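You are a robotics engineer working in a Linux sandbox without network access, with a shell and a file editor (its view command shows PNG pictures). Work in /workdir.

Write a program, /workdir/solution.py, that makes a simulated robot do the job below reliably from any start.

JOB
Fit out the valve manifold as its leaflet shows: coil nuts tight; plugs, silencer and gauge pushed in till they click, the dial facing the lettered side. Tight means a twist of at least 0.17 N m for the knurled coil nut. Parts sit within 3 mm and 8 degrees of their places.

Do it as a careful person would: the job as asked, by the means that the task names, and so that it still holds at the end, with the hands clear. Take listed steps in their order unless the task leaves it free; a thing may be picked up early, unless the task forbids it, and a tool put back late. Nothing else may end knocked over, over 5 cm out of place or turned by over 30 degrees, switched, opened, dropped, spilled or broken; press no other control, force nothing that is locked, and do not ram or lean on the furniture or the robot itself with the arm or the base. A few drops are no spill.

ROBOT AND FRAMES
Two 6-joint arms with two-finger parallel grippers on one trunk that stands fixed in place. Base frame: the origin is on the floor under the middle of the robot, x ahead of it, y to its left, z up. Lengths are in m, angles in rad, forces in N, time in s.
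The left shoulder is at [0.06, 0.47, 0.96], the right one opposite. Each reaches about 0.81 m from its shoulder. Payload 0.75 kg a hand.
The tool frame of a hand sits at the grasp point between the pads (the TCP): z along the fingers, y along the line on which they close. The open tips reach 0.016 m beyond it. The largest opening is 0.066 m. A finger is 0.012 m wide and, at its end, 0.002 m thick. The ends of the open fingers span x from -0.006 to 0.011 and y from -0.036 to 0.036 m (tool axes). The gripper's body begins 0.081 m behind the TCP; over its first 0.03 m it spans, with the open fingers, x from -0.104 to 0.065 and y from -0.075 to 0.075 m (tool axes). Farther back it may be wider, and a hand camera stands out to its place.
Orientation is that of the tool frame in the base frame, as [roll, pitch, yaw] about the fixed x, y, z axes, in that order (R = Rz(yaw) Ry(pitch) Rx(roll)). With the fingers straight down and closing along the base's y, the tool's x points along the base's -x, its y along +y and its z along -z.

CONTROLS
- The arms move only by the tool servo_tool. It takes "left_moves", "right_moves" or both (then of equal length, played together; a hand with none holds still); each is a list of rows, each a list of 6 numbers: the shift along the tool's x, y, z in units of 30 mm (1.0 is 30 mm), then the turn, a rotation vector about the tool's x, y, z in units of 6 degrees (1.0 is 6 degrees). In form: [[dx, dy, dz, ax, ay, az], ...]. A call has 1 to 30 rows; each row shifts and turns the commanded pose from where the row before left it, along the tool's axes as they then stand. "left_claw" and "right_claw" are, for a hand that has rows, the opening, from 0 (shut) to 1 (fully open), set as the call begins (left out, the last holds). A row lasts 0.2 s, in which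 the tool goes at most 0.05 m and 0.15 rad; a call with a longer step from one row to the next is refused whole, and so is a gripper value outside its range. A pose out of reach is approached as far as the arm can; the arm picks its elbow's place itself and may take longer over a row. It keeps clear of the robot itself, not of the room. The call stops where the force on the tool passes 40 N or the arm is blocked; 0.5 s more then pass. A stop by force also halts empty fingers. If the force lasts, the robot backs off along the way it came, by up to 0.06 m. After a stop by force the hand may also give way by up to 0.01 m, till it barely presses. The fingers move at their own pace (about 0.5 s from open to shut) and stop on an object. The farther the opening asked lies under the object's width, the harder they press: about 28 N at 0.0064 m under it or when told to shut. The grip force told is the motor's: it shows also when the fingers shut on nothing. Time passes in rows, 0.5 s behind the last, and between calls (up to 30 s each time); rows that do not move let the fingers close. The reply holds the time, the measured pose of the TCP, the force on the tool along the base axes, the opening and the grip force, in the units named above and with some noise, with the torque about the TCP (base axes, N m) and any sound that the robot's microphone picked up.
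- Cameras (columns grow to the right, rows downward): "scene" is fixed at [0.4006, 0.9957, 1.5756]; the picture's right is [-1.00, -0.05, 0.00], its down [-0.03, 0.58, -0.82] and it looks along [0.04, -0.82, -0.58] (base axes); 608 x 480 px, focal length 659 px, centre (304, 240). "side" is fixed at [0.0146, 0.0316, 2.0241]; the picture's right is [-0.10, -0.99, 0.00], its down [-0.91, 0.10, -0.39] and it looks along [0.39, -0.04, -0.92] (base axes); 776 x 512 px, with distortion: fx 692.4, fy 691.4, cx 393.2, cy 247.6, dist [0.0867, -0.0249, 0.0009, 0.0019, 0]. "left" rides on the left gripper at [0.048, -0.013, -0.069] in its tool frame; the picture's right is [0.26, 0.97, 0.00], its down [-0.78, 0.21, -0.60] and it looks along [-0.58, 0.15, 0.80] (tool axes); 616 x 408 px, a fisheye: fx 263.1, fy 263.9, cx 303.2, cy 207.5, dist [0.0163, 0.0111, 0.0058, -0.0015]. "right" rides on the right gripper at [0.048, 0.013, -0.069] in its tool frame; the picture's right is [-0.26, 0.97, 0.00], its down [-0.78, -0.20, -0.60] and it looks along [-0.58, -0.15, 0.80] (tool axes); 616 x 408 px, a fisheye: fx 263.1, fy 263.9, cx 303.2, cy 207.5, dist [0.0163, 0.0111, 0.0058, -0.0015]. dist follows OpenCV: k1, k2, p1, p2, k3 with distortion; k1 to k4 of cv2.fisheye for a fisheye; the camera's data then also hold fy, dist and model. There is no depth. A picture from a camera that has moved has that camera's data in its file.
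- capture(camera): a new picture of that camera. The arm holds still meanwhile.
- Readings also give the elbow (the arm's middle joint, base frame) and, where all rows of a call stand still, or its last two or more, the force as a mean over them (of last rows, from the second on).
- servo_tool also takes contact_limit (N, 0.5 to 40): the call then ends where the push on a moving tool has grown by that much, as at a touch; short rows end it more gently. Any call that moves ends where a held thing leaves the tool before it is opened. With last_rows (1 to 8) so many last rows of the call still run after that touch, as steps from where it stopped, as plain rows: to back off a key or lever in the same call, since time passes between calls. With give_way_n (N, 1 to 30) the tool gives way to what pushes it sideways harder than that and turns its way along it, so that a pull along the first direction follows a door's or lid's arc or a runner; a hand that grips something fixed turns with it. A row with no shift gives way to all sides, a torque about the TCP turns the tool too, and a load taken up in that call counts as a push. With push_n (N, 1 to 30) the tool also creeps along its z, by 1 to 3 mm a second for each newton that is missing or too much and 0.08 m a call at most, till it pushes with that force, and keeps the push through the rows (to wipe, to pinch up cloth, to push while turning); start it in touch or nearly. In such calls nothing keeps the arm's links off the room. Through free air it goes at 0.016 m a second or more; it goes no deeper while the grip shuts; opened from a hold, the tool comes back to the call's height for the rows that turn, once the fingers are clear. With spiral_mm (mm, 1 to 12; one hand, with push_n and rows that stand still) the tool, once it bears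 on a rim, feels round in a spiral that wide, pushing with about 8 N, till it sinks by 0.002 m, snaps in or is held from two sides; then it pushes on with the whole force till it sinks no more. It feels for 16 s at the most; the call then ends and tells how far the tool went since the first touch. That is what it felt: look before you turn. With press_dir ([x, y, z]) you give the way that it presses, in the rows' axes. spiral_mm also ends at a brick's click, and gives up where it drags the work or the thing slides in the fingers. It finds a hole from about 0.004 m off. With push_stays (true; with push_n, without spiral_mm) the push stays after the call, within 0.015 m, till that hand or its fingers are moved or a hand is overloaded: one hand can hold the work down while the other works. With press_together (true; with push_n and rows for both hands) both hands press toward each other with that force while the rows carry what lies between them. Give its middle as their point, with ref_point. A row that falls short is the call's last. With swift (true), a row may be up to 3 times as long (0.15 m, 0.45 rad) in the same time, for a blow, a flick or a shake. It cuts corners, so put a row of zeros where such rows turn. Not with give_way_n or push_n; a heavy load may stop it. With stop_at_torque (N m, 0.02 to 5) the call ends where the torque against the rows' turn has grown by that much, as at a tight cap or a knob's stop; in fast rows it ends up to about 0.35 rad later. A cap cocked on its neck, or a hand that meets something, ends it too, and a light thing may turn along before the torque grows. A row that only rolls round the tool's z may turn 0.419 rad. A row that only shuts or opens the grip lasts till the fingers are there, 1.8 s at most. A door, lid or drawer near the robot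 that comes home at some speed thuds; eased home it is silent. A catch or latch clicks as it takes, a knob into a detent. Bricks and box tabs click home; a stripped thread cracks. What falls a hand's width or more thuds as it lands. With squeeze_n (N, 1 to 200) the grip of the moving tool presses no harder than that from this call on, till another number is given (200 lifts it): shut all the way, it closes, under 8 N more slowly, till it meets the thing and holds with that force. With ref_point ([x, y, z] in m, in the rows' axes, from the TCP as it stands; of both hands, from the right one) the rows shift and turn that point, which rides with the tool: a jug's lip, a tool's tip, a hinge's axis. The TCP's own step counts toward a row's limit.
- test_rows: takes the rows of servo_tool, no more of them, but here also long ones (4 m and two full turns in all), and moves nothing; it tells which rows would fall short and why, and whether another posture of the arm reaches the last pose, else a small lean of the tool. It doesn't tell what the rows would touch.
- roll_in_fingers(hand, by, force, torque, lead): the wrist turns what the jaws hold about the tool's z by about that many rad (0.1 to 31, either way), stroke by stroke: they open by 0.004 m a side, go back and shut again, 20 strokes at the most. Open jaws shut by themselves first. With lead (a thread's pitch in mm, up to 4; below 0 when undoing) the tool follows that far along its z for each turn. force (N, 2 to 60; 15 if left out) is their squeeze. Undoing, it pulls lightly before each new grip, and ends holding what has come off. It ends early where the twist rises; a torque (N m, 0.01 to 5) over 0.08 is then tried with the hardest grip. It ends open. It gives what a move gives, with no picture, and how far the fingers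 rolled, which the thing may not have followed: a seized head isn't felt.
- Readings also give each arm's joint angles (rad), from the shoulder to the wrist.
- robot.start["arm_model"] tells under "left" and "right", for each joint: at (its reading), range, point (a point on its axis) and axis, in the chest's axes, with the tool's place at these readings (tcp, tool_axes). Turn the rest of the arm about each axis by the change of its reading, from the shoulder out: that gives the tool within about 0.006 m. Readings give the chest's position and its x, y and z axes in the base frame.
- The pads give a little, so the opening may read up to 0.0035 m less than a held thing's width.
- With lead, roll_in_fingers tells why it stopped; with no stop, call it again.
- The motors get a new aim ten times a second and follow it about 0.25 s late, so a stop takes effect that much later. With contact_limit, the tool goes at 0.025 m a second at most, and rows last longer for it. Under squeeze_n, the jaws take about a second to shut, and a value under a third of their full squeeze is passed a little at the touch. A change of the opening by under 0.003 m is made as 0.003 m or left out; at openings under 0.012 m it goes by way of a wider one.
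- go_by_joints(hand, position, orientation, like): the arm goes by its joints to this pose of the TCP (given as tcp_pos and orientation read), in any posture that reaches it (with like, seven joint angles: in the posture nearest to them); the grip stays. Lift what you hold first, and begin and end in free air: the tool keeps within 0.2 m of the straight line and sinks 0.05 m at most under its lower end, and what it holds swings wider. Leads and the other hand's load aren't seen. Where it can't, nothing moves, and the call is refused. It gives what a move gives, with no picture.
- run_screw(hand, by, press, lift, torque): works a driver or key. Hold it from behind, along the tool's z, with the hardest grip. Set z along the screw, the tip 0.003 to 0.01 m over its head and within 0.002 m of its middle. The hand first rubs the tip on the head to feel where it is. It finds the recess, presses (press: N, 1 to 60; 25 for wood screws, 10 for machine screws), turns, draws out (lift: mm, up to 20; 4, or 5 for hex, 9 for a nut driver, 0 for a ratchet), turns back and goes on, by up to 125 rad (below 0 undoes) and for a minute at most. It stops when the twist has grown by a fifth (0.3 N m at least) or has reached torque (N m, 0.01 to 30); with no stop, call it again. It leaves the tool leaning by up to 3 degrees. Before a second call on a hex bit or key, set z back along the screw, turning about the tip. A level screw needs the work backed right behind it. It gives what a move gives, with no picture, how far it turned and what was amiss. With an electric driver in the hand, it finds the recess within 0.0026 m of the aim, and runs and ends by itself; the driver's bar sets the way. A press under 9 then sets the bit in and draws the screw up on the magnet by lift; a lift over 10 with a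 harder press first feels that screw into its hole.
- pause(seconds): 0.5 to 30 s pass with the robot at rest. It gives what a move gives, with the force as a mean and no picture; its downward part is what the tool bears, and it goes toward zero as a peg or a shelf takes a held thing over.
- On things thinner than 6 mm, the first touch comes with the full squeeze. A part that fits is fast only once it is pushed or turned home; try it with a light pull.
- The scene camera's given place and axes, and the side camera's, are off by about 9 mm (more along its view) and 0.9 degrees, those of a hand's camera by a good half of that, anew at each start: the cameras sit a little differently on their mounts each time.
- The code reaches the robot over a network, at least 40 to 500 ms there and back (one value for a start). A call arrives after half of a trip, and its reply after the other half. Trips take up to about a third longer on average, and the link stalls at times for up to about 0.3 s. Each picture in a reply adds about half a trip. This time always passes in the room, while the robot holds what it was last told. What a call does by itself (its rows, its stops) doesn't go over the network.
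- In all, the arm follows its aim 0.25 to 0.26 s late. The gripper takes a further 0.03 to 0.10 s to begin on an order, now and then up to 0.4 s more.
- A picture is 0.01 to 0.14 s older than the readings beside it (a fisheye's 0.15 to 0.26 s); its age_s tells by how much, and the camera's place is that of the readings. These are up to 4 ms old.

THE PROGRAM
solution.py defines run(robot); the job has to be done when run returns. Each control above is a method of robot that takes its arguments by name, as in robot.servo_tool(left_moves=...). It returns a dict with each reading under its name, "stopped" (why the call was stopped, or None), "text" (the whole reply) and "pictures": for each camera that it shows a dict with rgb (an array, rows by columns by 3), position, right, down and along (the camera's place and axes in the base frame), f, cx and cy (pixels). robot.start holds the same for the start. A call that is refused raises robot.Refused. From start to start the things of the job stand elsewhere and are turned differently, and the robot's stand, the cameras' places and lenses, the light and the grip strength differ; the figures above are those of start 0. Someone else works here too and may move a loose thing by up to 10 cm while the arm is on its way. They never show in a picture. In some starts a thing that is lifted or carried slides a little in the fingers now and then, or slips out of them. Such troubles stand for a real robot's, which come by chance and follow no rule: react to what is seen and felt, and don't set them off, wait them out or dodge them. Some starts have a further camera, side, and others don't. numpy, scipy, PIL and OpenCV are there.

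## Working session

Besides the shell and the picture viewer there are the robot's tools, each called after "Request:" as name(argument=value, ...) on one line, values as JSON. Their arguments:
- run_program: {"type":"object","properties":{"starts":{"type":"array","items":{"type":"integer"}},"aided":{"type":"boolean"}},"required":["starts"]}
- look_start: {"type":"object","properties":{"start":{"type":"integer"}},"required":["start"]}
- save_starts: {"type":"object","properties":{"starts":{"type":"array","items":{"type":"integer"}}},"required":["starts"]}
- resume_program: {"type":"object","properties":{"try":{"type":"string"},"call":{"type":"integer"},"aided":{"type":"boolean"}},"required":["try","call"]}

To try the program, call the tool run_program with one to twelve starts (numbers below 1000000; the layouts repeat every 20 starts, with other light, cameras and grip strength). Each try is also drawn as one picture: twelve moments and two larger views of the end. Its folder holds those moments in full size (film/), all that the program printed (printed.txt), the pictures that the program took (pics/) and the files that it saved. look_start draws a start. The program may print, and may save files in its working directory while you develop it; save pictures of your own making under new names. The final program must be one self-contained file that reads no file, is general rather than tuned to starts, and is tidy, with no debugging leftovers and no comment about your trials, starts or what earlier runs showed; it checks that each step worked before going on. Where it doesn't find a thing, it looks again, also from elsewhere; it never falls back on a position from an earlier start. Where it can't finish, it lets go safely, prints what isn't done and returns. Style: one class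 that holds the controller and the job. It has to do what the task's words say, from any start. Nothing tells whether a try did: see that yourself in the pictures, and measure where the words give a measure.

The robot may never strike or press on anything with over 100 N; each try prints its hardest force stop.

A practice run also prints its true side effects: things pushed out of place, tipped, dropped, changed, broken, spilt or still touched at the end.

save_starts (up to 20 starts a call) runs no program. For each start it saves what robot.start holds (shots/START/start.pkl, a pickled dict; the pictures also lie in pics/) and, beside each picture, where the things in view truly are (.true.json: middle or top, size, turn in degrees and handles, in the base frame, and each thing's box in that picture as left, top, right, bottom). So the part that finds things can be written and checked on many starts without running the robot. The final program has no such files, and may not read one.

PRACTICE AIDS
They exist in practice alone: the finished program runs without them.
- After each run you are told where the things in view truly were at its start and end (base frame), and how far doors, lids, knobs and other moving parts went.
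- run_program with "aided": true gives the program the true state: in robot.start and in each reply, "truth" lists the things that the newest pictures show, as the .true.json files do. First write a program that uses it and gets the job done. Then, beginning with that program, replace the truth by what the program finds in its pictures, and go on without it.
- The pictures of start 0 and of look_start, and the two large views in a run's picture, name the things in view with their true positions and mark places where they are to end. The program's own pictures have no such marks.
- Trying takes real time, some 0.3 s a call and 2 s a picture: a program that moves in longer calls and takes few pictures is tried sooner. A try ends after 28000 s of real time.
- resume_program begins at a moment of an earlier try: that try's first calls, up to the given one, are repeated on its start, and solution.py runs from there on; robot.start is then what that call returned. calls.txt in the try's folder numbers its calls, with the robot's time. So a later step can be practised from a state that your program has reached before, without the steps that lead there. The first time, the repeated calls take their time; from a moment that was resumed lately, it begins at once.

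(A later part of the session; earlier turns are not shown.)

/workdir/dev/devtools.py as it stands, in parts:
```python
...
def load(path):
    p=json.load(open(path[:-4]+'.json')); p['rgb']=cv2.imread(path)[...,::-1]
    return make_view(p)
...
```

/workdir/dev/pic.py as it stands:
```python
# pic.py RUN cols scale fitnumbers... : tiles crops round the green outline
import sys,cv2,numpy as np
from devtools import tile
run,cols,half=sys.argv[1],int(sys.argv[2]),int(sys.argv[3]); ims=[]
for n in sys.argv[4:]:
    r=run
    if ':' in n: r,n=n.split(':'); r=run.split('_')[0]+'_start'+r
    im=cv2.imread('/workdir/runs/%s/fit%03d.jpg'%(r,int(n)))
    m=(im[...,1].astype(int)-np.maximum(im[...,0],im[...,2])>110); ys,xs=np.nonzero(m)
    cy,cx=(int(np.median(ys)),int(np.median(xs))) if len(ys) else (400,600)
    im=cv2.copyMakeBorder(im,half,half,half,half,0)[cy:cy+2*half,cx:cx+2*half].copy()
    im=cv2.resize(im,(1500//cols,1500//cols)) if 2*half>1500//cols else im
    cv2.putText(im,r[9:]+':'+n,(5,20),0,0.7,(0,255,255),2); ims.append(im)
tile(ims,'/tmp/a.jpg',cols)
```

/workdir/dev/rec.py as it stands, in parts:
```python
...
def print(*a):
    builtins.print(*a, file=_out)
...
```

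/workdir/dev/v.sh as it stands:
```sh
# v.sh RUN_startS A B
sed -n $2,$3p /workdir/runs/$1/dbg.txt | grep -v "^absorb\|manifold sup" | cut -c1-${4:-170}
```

```bash
cd /workdir; sh dev/v.sh 039_start9 150 262 150 | grep -v "SEATED\|seated\|held change\| at \[\| line \[" | grep -v "claw=1.00\|claw=0.6"; sh dev/v.sh 039_start23 220 232 150;  sh dev/v.sh 039_start23 368 379 150; sh dev/v.sh 039_start31 556 581 150
```

```text
spot coil nut [488.71 260.46 746.07] 0.03 0.83 0.96 135
spot coil nut [489.08 193.8  745.33] 0.09 0.8 0.98 133
spot coil nut [489.34 127.4  745.39] 0.08 0.82 0.96 134
plan True  16.67 [-0.   -0.    0.03 -0.    2.79 -0.  ] [0.57 0.13 0.75]
fit012 coil sup 1.0 0.91 169 [568.29 128.13 747.81] [  0.2    0.12 -79.88]
 #64[147] l servo 9  p [566.  135.8 778.5] F [-4  2  3] w 43.7 g 0 Tz -0.10 
fit013 coil sup 0.9 0.95 163 [568.46 128.06 748.09] [ -0.07  -0.07 -79.97]
   pick miss [ 4.3  -1.1   0.02 -0.08  0.48 -0.37]
 #66[149] l servo 4  p [569.4 131.1 781.3] F [-11   7   2] w 43.7 g 0 Tz 0.03 
   pick miss [-1.59  1.46 -0.84 -0.26  0.01  0.24]
 #67[151] l servo 4 claw=0.00 p [569.  130.6 781. ] F [-5  3  4] w 29.2 g 33 Tz 0.02 
 #68[153] l servo 5  p [566.7 131.7 823.1] F [ 0  1 -7] w 29.2 g 33 Tz 0.10 
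 #69[157] l servo 23  p [462.2  73.3 891.7] F [ 1 -1  0] w 0.0 g 26 Tz 0.00 stopped in row 17 (left hand): the held thing left the tool; the commanded
fitting the coil 1: the coil slipped out of the fingers
fit020 coil sup 0.95 0.99 158 [524.78  56.28 783.27] [ 48.19 173.21  -0.32]
spot coil [524.78  56.28 783.27] 179.7 0.95 0.99 158
plan False  14.31 [ 0.    0.    0.03 -3.13  0.    0.27] [0.52 0.06 0.75]
fit021 coil sup 0.81 0.99 156 [524.66  55.93 746.93] [  0.62  -0.2  148.88]
 #81[192] l servo 9  p [523.8  55.8 781.8] F [ 4 -4  3] w 43.7 g 0 Tz -0.01 
fit022 coil sup 0.76 0.99 154 [524.28  56.18 747.07] [  1.29  -0.26 148.97]
   pick miss [-1.55 -0.62 -2.1  -0.1  -0.35 -0.01]
   pick miss [-1.55 -0.62 -2.1  -0.1  -0.35 -0.01]
 #83[194] l servo 4 claw=0.00 p [523.7  56.4 781.3] F [-10   9   5] w 29.2 g 33 Tz -0.01 
 #84[196] l servo 5  p [522.7  57.2 820.9] F [ 0  0 -8] w 29.2 g 33 Tz -0.03 
 #85[203] l servo 30  p [405.1 275.9 849.1] F [ 2 -2  3] w 29.2 g 33 Tz -0.02 
 #86[204] l servo 3  p [407.4 275.7 807.5] F [ 2 -2  5] w 29.2 g 34 Tz -0.04 
fit023 held coil sup 0.78 0.74 135 [406.69 275.   773.48] [-1.37 -0.53  0.32]
 #88[207] l servo 9  p [403.9 278.7 782.4] F [-1  2 10] w 29.2 g 32 Tz 0.01 
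 #90[211] l servo 5  p [404.2 278.8 821.4] F [-1  0 -7] w 45.2 g 0 Tz 0.04 
plan True  4.18 [0.   0.   0.03 0.   3.14 0.  ] [0.4  0.28 0.75]
fit024 coil sup 0.85 0.73 174 [403.5  279.11 747.47] [ 0.07  0.38 -0.89]
fitting the coil 1: the coil lies the other way up
 #94[223] l servo 2 claw=0.93 p [399.5 278.4 817.6] F [-2  1  1] w 61.4 g 0 Tz 0.02 
 #95[225] l servo 5  p [401.7 278.6 862.9] F [-1 -1 -8] w 61.4 g 0 Tz -0.05 
plan False  135.13 [-0.01  0.    0.01 -0.    0.7   0.  ] [0.4  0.28 0.78]
fit025 coil sup 0.73 0.52 182 [401.97 280.05 784.77] [-179.83    1.46    0.6 ]
 #99[243] l servo 12  p [395.2 280.1 774. ] F [-6  4  6] w 43.3 g 0 Tz -0.05 
fit026 coil sup 0.51 0.39 180 [402.1  280.3  784.07] [179.94  -1.11  -0.11]
   pick miss [ 1.41  0.1  -0.47  0.02 -0.08  0.24]
   pick miss [ 1.41  0.1  -0.47  0.02 -0.08  0.24]
fitting the coil 1: the coil isn't where it was
 #101[246] l servo 2 claw=0.90 p [395.6 279.6 774.2] F [ 1 -2  1] w 59.3 g 0 Tz 0.08 
 #102[248] l servo 5  p [397.9 280.5 817.8] F [ 5 -7 -7] w 59.3 g 0 Tz 0.13 
fit027 coil sup 0.88 0.9 171 [402.55 278.68 785.28] [179.97  -0.87   0.46]
spot coil [402.55 278.68 785.28] 179.71 0.88 0.9 171
plan False  135.3 [-0.01  0.    0.01 -0.    0.7   0.  ] [0.4  0.28 0.79]
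fit028 coil sup 0.71 0.49 182 [401.81 279.97 784.5 ] [-179.83    1.42   -0.41]
 #111[296] l servo 12  p [397.4 278.4 773.4] F [-5  3  6] w 43.0 g 0 Tz -0.05 
fit029 coil sup 0.55 0.38 180 [402.12 280.44 784.38] [-179.77    1.36   -0.04]
   pick miss [ 2.93  1.69  1.16  0.    0.08 -0.  ]
   pick miss [ 2.93  1.69  1.16  0.    0.08 -0.  ]
fitting the coil 1: the coil isn't where it was
 #113[298] l servo 2 claw=0.89 p [397.4 279.4 773.1] F [ 0 -1 -1] w 59.0 g 0 Tz 0.10 
 #114[300] l servo 5  p [399.1 276.2 818.9] F [ 6 -7 -7] w 59.0 g 0 Tz 0.12 
fit030 coil sup 0.87 0.92 177 [402.61 278.74 785.56] [-179.73    0.57   -0.19]
spot coil [402.61 278.74 785.56] 179.7 0.87 0.92 177
plan False  135.23 [-0.01 -0.    0.01 -0.    0.7  -0.  ] [0.4  0.28 0.79]
fit031 coil sup 0.72 0.51 182 [401.83 279.95 785.12] [-179.6     1.42    0.11]
 #122[343] l servo 12  p [394.2 279.9 772.9] F [-5  3  6] w 43.0 g 0 Tz -0.06 
fit032 coil sup 0.47 0.37 179 [402.3  280.43 783.94] [-179.74    1.14    0.08]
   pick miss [-0.18  0.28  0.04 -0.    0.08  0.46]
   pick miss [-0.18  0.28  0.04 -0.    0.08  0.46]
fitting the coil 1: the coil isn't where it was
 #124[346] l servo 2 claw=0.89 p [394.8 279.6 773.1] F [ 1 -2  0] w 59.0 g 0 Tz 0.06 
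 #125[348] l servo 5  p [394.8 281.3 817.4] F [ 5 -6 -8] w 59.0 g 0 Tz 0.12 
fit033 coil sup 0.87 0.93 171 [402.64 278.93 785.34] [179.91  -0.83   0.3 ]
spot coil [402.64 278.93 785.34] 179.79 0.87 0.93 171
plan False  135.27 [-0.01 -0.    0.01 -0.    0.7   0.  ] [0.4  0.28 0.79]
fit034 coil sup 0.76 0.51 182 [402.15 279.81 784.72] [-179.86    1.12   -0.42]
 #133[392] l servo 12  p [395.4 278.3 773.6] F [-5  4  6] w 43.0 g 0 Tz -0.09 
fit035 coil sup 0.52 0.37 180 [402.21 280.26 783.96] [-179.63    1.21   -0.46]
   pick miss [ 1.11  1.66 -0.35 -0.1  -0.21  0.16]
   pick miss [ 1.11  1.66 -0.35 -0.1  -0.21  0.16]
fitting the coil 1: the coil isn't where it was
FAILED fitting the coil 1 doesn't succeed
spot coil [589.7  141.11 761.32] 89.43 0.86 0.95 182
plan False  124.4 [ 0.01 -0.01  0.02 -0.82 -0.82 -1.41] [0.59 0.14 0.76]
 #102[233] l servo 26 claw=0.77 p [605.4 136.6 808.4] F [ 3 -2  3] w 50.7 g 0 Tz 0.16 
fit030 coil sup 0.84 0.51 94 [588.63 141.82 763.56] [-73.96  60.32 -58.01]
 #104[236] l servo 9  p [605.9 137.5 776.5] F [-16  12   4] w 50.7 g 0 Tz 0.05 
fit031 coil sup 0.88 0.57 94 [588.36 141.9  762.55] [-74.82  60.07 -58.11]
   pick miss [ 2.74  1.29 -3.32  0.55  0.44  0.51]
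 #106[239] l servo 4  p [606.9 137.2 776.7] F [ 18 -15  -5] w 50.7 g 0 Tz 0.09 
   pick miss [ 3.59  1.8  -3.02 -0.57  0.51 -0.54]
 #107[240] l servo 4  p [607.3 137.6 776.3] F [-17  13   2] w 50.7 g 0 Tz -0.15 
 #108[242] l servo 4 claw=0.00 p [608.1 138.  776.4] F [-4  3  5] w 45.3 g 33 Tz 0.05 
 #109[244] l servo 5  p [609.4 136.  827. ] F [ 0 -1  1] w 0.0 g 23 Tz 0.02 stopped in row 5 (left hand): the held thing left the tool; the commanded 
fitting the coil 1: the coil slipped out of the fingers
 #199[456] l servo 5  p [403.7 271.  809.7] F [-1  0 -7] w 61.2 g 0 Tz -0.01 
plan False  97.48 [ 0.01  0.01  0.02  1.21 -1.21  1.21] [0.42 0.27 0.76]
 #200[460] l servo 10 claw=0.89 p [404.1 273.2 813.8] F [ 1 -2  4] w 58.2 g 0 Tz -0.04 
fit058 coil sup 0.79 0.97 165 [424.76 266.44 762.81] [ 53.48 -90.66 -91.15]
 #202[463] l servo 10  p [403.8 271.5 776.7] F [ 2 -2  5] w 58.2 g 0 Tz -0.02 
fit059 coil sup 0.8 1.0 154 [424.58 266.32 762.14] [ 52.96 -90.98 -90.89]
   pick miss [-0.53  1.05 -3.12 -0.59  0.17 -0.65]
 #204[465] l servo 3  p [402.5 270.8 773.2] F [ 1 -2  4] w 58.2 g 0 Tz -0.02 
   pick miss [ 0.3  -0.34  0.34 -0.2  -0.07  0.08]
 #205[466] l servo 4 claw=0.00 p [402.5 271.  773.1] F [-3  2  6] w 45.3 g 33 Tz 0.03 
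 #206[468] l servo 5  p [401.3 271.6 813.1] F [ 0  1 -8] w 45.9 g 1 Tz -0.01 
fitting the coil 2: the coil slipped out of the fingers
plan False  95.25 [ 0.01  0.    0.01 -0.   -1.57 -0.  ] [0.44 0.27 0.76]
 #316[768] l servo 9 claw=0.58 p [437.8 273.6 808.5] F [ 2 -1  4] w 38.1 g 0 Tz 0.00 
fit086 coil nut sup 0.7 0.97 139 [443.21 269.16 762.52] [-22.87 -87.14 -23.38]
 #318[772] l servo 8  p [434.4 271.1 774.8] F [ 1 -1  3] w 38.1 g 0 Tz 0.01 
fit087 coil nut sup 0.83 0.99 110 [443.09 269.25 761.11] [-23.5  -88.54 -22.61]
   pick miss [ 0.29 -2.63 -2.23  0.32  1.61 -0.19]
   pick miss [ 0.29 -2.63 -2.23  0.32  1.61 -0.19]
 #320[775] l servo 4 claw=0.00 p [434.6 271.4 773.6] F [0 0 7] w 22.2 g 33 Tz -0.01 
 #321[777] l servo 5  p [433.3 271.7 815.2] F [ 0  1 -6] w 22.2 g 33 Tz 0.00 
 #322[779] l servo 10  p [427.9 279.2 889.2] F [-4  2 -2] w 0.0 g 26 Tz -0.01 stopped in row 4 (left hand): the held thing left the tool; the commande
fitting the coil nut 3: the coil nut slipped out of the fingers
 #323[781] l servo 6 claw=1.00 p [348.  320.  938.4] F [ 9 -4 -1] w 65.9 g 0 Tz -0.03 
 #325[790] l servo 9 claw=1.00 p [435.7 267.1 821.2] F [ 1 -1  4] w 65.9 g 0 Tz -0.03 
fit088 coil nut sup 0.79 0.97 139 [439.36 261.79 763.21] [-50.13 -74.71   9.29]
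spot coil nut [439.36 261.79 763.21] 89.84 0.79 0.97 139
plan False  95.25 [ 0.01  0.    0.01 -0.   -1.57 -0.  ] [0.44 0.26 0.76]
 #327[801] l servo 9 claw=0.58 p [431.  263.7 808.5] F [ 3 -1  4] w 37.7 g 0 Tz -0.06 
fit089 coil nut sup 0.76 0.96 140 [439.32 261.85 762.68] [-21.97 -87.94 -21.89]
 #329[804] l servo 8  p [432.1 265.  775.9] F [1 0 5] w 37.7 g 0 Tz -0.09 
fit090 coil nut sup 0.82 0.99 109 [439.46 261.81 761.35] [-22.13 -88.94 -22.33]
   pick miss [-0.22 -0.71 -3.11  0.27  1.15 -0.15]
 #331[806] l servo 3  p [432.7 265.4 771.7] F [ 9 -5 -5] w 37.7 g 0 Tz 0.12 
   pick miss [-0.46 -0.04  1.18  0.11 -0.12 -0.42]
 #332[808] l servo 4 claw=0.00 p [432.3 265.9 771.4] F [ 9 -5  0] w 22.2 g 33 Tz 0.03 
 #333[810] l servo 5  p [431.6 266.5 814.7] F [ 0  0 -7] w 23.3 g 0 Tz 0.01 
fitting the coil nut 3: the coil nut slipped out of the fingers
```

```bash
cd /workdir/dev; python3 pic.py 039_start9 4 190 20 21 22 23 24 25 26 27 23:30 23:31 23:43 23:47
```

```text
(no output)
```

View /tmp/a.jpg

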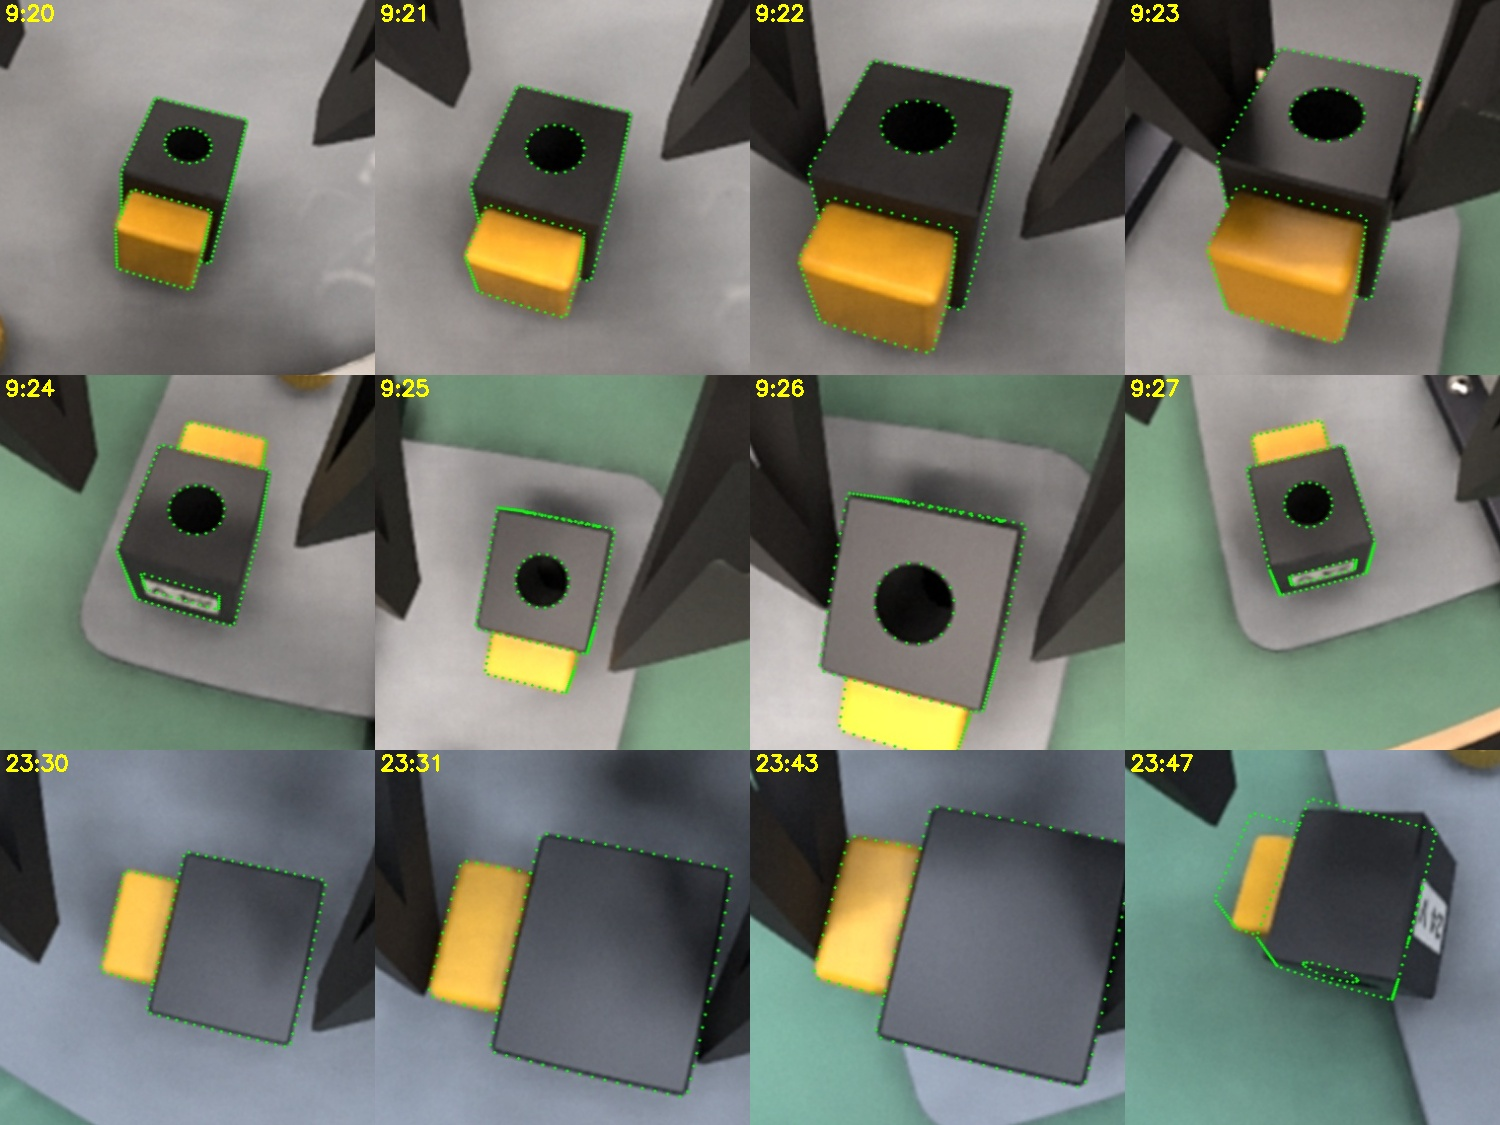

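```bash
cd /workdir; F='servo\|SEATED\|seated\|pick miss\|held change\| at \[\| line \[\|^spot'; sh dev/v.sh 039_start2 899 1058 130 | grep -v "$F"; echo; sh dev/v.sh 039_start6 654 803 130 | grep -v "$F"; echo; sh dev/v.sh 039_start6 916 1237 130 | grep -v "$F" | awk 'NR<22 || NR>52'; python3 - <<'E'
import json
for t in json.load(open('/workdir/shots/0/pics/000_scene.true.json')) if True else 0:
    print(t if not isinstance(t,dict) else {k:v for k,v in t.items() if k!='box'})
E
```

```text
fitting the silencer in port R: the silencer slipped out of the fingers
fit157 silencer sup 0.89 0.98 181 [ 604.11 -377.72  753.08] [-74.66  55.7   84.59]
plan True  30.83 [ 0.01  0.    0.02 -0.   -2.27  0.  ] [ 0.6  -0.38  0.75]
fit158 silencer sup 0.93 1.0 162 [ 602.86 -378.18  756.2 ] [-58.5  -73.75 -60.49]
fit159 silencer sup 0.54 0.8 145 [ 603.16 -377.87  756.55] [-59.37 -75.04 -58.68]
fitting the silencer in port R: the silencer isn't where it was
fit160 silencer sup 0.94 0.99 181 [ 605.41 -377.37  753.42] [-75.13  56.56  83.49]
plan True  32.55 [ 0.01 -0.    0.02 -0.   -2.27  0.  ] [ 0.61 -0.38  0.75]
fit161 silencer sup 0.92 0.99 163 [ 604.66 -377.65  756.28] [-58.13 -73.19 -60.7 ]
fit162 silencer sup 0.51 0.77 147 [ 604.54 -377.67  756.33] [-59.21 -74.8  -59.09]
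fitting the silencer in port R: the silencer isn't where it was
fit163 silencer sup 0.94 0.99 184 [ 605.8  -377.44  753.29] [-75.15  55.33  82.9 ]
plan True  31.69 [ 0.01 -0.    0.02 -0.   -2.27  0.  ] [ 0.61 -0.38  0.75]
fit164 silencer sup 0.89 0.99 164 [ 604.62 -377.6   756.23] [-58.2  -73.24 -60.45]
fit165 silencer sup 0.54 0.82 145 [ 604.71 -377.96  756.08] [-59.   -74.7  -59.06]
fitting the silencer in port R: the silencer isn't where it was
fit166 silencer sup 0.97 0.99 182 [ 606.02 -377.38  753.12] [-74.98  54.52  83.32]
plan True  30.61 [ 0.01  0.    0.02 -0.   -2.27  0.  ] [ 0.61 -0.38  0.75]
fit167 silencer sup 0.89 0.99 159 [ 604.69 -377.51  756.37] [-58.21 -73.52 -60.41]
fit168 silencer sup 0.73 0.95 145 [ 604.66 -377.95  756.36] [-59.36 -74.66 -59.24]
DROP silencer 1 [ 463. -203.  890.]
fitting the silencer in port R: the silencer slipped out of the fingers
fit175 silencer sup 0.94 0.99 184 [ 472.8  -194.96  755.48] [-41.96  78.97  44.96]
plan False ROUGH 108.32 [-0.01  0.    0.01 -1.1   1.35 -1.04] [ 0.47 -0.19  0.76]
fit176 silencer sup 0.81 0.98 181 [ 471.8  -195.61  757.14] [-43.01  78.52  46.25]
fit177 silencer sup 0.81 0.98 180 [ 471.6  -195.14  756.31] [-42.31  77.11  45.94]
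fit178 held silencer sup 0.92 1.0 158 [ 443.7  -254.92  780.35] [ 110.82   24.48 -115.85]
FAILED fitting the silencer in port R doesn't succeed

fitting the plug in port A: the plug slipped out of the fingers
fit101 plug sup 0.86 0.96 141 [417.64 -59.19 792.04] [ 50.53  79.73 -50.79]
plan False ROUGH 115.4 [-0.01  0.    0.01  1.52  0.97  1.53] [ 0.42 -0.06  0.79]
fit102 plug sup 0.95 0.93 93 [414.88 -59.1  790.3 ] [ 49.03  78.08 -51.15]
fit103 plug sup 0.17 0.14 38 [414.48 -59.11 791.77] [ 48.74  79.2  -50.05]
fitting the plug in port A: the plug isn't where it was
fit104 plug sup 0.81 0.96 140 [417.74 -58.96 791.79] [ 51.24  81.6  -50.01]
plan False ROUGH 116.95 [-0.01  0.    0.01  1.49  0.95  1.56] [ 0.42 -0.06  0.79]
fit105 plug sup 0.88 0.92 91 [414.67 -59.02 789.97] [ 49.66  78.61 -51.49]
fit106 plug sup 0.2 0.27 27 [412.61 -53.07 789.66] [ 48.69  78.25 -51.05]
fitting the plug in port A: the plug isn't where it was
fit107 plug sup 0.83 0.96 138 [417.81 -59.16 790.92] [ 51.55  81.37 -50.18]
plan False ROUGH 117.53 [-0.01  0.    0.01  1.49  0.96  1.55] [ 0.42 -0.06  0.79]
fit108 plug sup 0.96 0.92 91 [415.11 -58.95 790.53] [ 49.52  78.39 -51.35]
fit109 plug sup 0.5 0.46 59 [415.17 -59.13 792.42] [ 48.96  78.63 -50.68]
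fitting the plug in port A: the plug isn't where it was
fit110 plug sup 0.84 0.96 144 [417.83 -59.1  792.64] [ 50.96  80.27 -50.45]
plan False ROUGH 116.46 [-0.01  0.    0.   -1.07  1.27 -1.08] [ 0.42 -0.06  0.79]
fit111 plug sup 0.88 0.97 145 [417.88 -59.1  793.72] [ 50.43  77.73 -51.96]
fit112 plug sup 0.75 0.99 150 [417.77 -59.57 792.84] [ 50.01  74.58 -54.08]
fit113 held plug sup 0.93 0.98 114 [ 435.29 -224.58  783.39] [ 114.55   25.28 -113.  ]
fit114 plug sup 0.99 1.0 149 [ 437.95 -224.12  751.2 ] [ 108.16   23.86 -117.36]
plan True  34.93 [ 0.01 -0.    0.02 -0.   -2.27 -0.  ] [ 0.44 -0.22  0.75]
fit115 plug sup 0.94 0.98 124 [ 432.44 -223.03  753.9 ] [ 19.16 -84.62  20.46]
fit116 plug sup 0.92 0.96 97 [ 432.31 -224.53  753.4 ] [ 18.87 -86.53  19.6 ]
DROP plug 0 [ 422. -233.  815.]
fitting the plug in port A: the plug slipped out of the fingers
FAILED fitting the plug in port A doesn't succeed

fitting the gauge in port P: the gauge slipped out of the fingers
fit155 gauge sup 0.86 0.93 177 [ 601.97 -365.03  756.09] [-34.48  84.46  35.55]
plan False  107.81 [-0.01  0.    0.03 -0.    1.57  0.  ] [ 0.6  -0.37  0.76]
fit156 gauge sup 0.84 0.95 181 [ 601.79 -364.75  755.62] [-34.97  85.01  35.65]
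fit157 gauge sup 0.72 0.95 185 [ 601.83 -364.56  755.44] [-34.96  84.71  35.19]
fit158 held gauge sup 0.75 0.93 173 [ 441.12 -206.21  785.99] [ 91.3   52.38 -90.13]
plan True  31.91 [-0.01  0.    0.04 -0.    2.27  0.  ] [ 0.44 -0.21  0.76]
fit159 gauge sup 0.21 0.63 176 [ 443.32 -198.49  758.38] [ 87.71  52.58 -91.91]
fitting the gauge in port P: the gauge isn't where it was
fit160 gauge sup 0.81 0.95 166 [ 444.51 -202.68  755.97] [ 77.66  19.9  -83.12]
plan False ROUGH 87.63 [-0.01  0.    0.03  2.27 -0.45  1.62] [ 0.44 -0.2   0.76]
fit161 gauge sup 0.85 0.95 162 [ 444.22 -202.44  755.89] [ 77.62  19.7  -82.63]
fit162 gauge sup 0.89 0.97 145 [ 443.95 -201.59  756.7 ] [ 78.11  19.7  -82.02]
fit163 held gauge sup 0.25 0.88 134 [ 482.   -248.02  782.22] [  86.91   -0.41 -107.27]
fit164 gauge sup 0.22 0.28 118 [ 499.63 -279.84  753.94] [  48.56   10.1  -170.19]
fit165 gauge sup 0.21 0.28 111 [ 470.47 -264.45  779.48] [151.19 -49.79  60.44]
fit166 gauge sup 0.53 0.62 70 [ 689.47 -334.37  769.74] [-26.46 -39.57  -8.7 ]
fit167 gauge sup 0.52 0.62 112 [ 691.26 -313.94  766.1 ] [  60.59   10.65 -165.45]
fit168 gauge sup 0.38 0.47 107 [ 491.95 -252.8   746.15] [ 42.56 -25.22  11.45]
fit169 gauge sup 0.23 0.35 117 [ 487.99 -255.99  755.73] [  14.54   70.79 -147.76]
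fit170 gauge sup 0.23 0.35 117 [ 487.99 -255.99  755.74] [  14.54   70.79 -147.77]
time_s
things
```

```bash
cd /workdir; sh dev/v.sh 039_start6 1130 1237 130 | grep  "gauge" | grep -v "^spot\|seated\|SEATED" | tail -22; python3 - <<'E'
import json
for t in json.load(open('/workdir/shots/0/pics/000_scene.true.json'))['things']:
    print({k:v for k,v in t.items() if k not in('box',)})
E
cd dev; python3 pic.py 039_start6 4 190 2:158 2:159 102 103 106 109 158 159 160 163 164 168
```

```text
fit175 gauge sup 0.51 0.66 114 [ 681.24 -333.87  768.94] [-37.43 -26.59  -8.07]
fit176 gauge sup 0.8 0.73 173 [ 478.88 -254.84  757.11] [ 104.09   35.8  -106.29]
fit177 gauge sup 0.23 0.19 157 [ 478.27 -254.99  756.28] [ 103.99   35.85 -106.26]
fitting the gauge in port P: the gauge isn't where it was
fit178 gauge sup 0.87 0.84 176 [ 479.17 -254.75  757.91] [ 104.22   35.51 -105.93]
fit179 gauge sup 0.32 0.25 153 [ 477.8  -254.6   756.26] [ 103.81   35.75 -106.23]
fitting the gauge in port P: the gauge isn't where it was
fit180 gauge sup 0.82 0.8 176 [ 479.17 -254.75  756.92] [ 104.11   35.47 -105.79]
fit181 gauge sup 0.27 0.22 157 [ 478.06 -254.91  756.13] [ 103.71   35.37 -106.23]
fitting the gauge in port P: the gauge isn't where it was
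FAILED fitting the gauge in port P doesn't succeed
{'name': 'solenoid coil', 'centre': [0.572, 0.267, 0.766], 'size': [0.03, 0.046, 0.037], 'yaw': -20.0, 'tilt': 0, 'foot_top_z': [0.748, 0.785]}
{'name': 'solenoid coil', 'centre': [0.577, 0.193, 0.766], 'size': [0.03, 0.046, 0.037], 'yaw': -98.0, 'tilt': 0, 'foot_top_z': [0.748, 0.785]}
{'name': 'solenoid coil', 'centre': [0.571, 0.121, 0.766], 'size': [0.03, 0.046, 0.037], 'yaw': -170.0, 'tilt': 0, 'foot_top_z': [0.748, 0.785]}
{'name': 'knurled coil nut', 'centre': [0.49, 0.26, 0.755], 'size': [0.023, 0.023, 0.014], 'yaw': -90.0, 'tilt': 0, 'foot_top_z': [0.748, 0.762]}
{'name': 'knurled coil nut', 'centre': [0.49, 0.194, 0.755], 'size': [0.023, 0.023, 0.014], 'yaw': -90.0, 'tilt': 0, 'foot_top_z': [0.748, 0.762]}
{'name': 'knurled coil nut', 'centre': [0.49, 0.128, 0.755], 'size': [0.023, 0.023, 0.014], 'yaw': -90.0, 'tilt': 0, 'foot_top_z': [0.748, 0.762]}
{'name': 'pressure gauge', 'centre': [0.59, -0.21, 0.787], 'size': [0.04, 0.022, 0.061], 'yaw': -90.0, 'tilt': 0, 'foot_top_z': [0.757, 0.818]}
{'name': 'blanking plug', 'centre': [0.52, -0.21, 0.772], 'size': [0.016, 0.016, 0.031], 'yaw': -90.0, 'tilt': 0, 'foot_top_z': [0.757, 0.788]}
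{'name': 'blanking plug', 'centre': [0.52, -0.29, 0.772], 'size': [0.016, 0.016, 0.031], 'yaw': -90.0, 'tilt': 0, 'foot_top_z': [0.757, 0.788]}
{'name': 'bronze silencer', 'centre': [0.59, -0.29, 0.78], 'size': [0.019, 0.019, 0.047], 'yaw': -90.0, 'tilt': 0, 'foot_top_z': [0.757, 0.804]}
```

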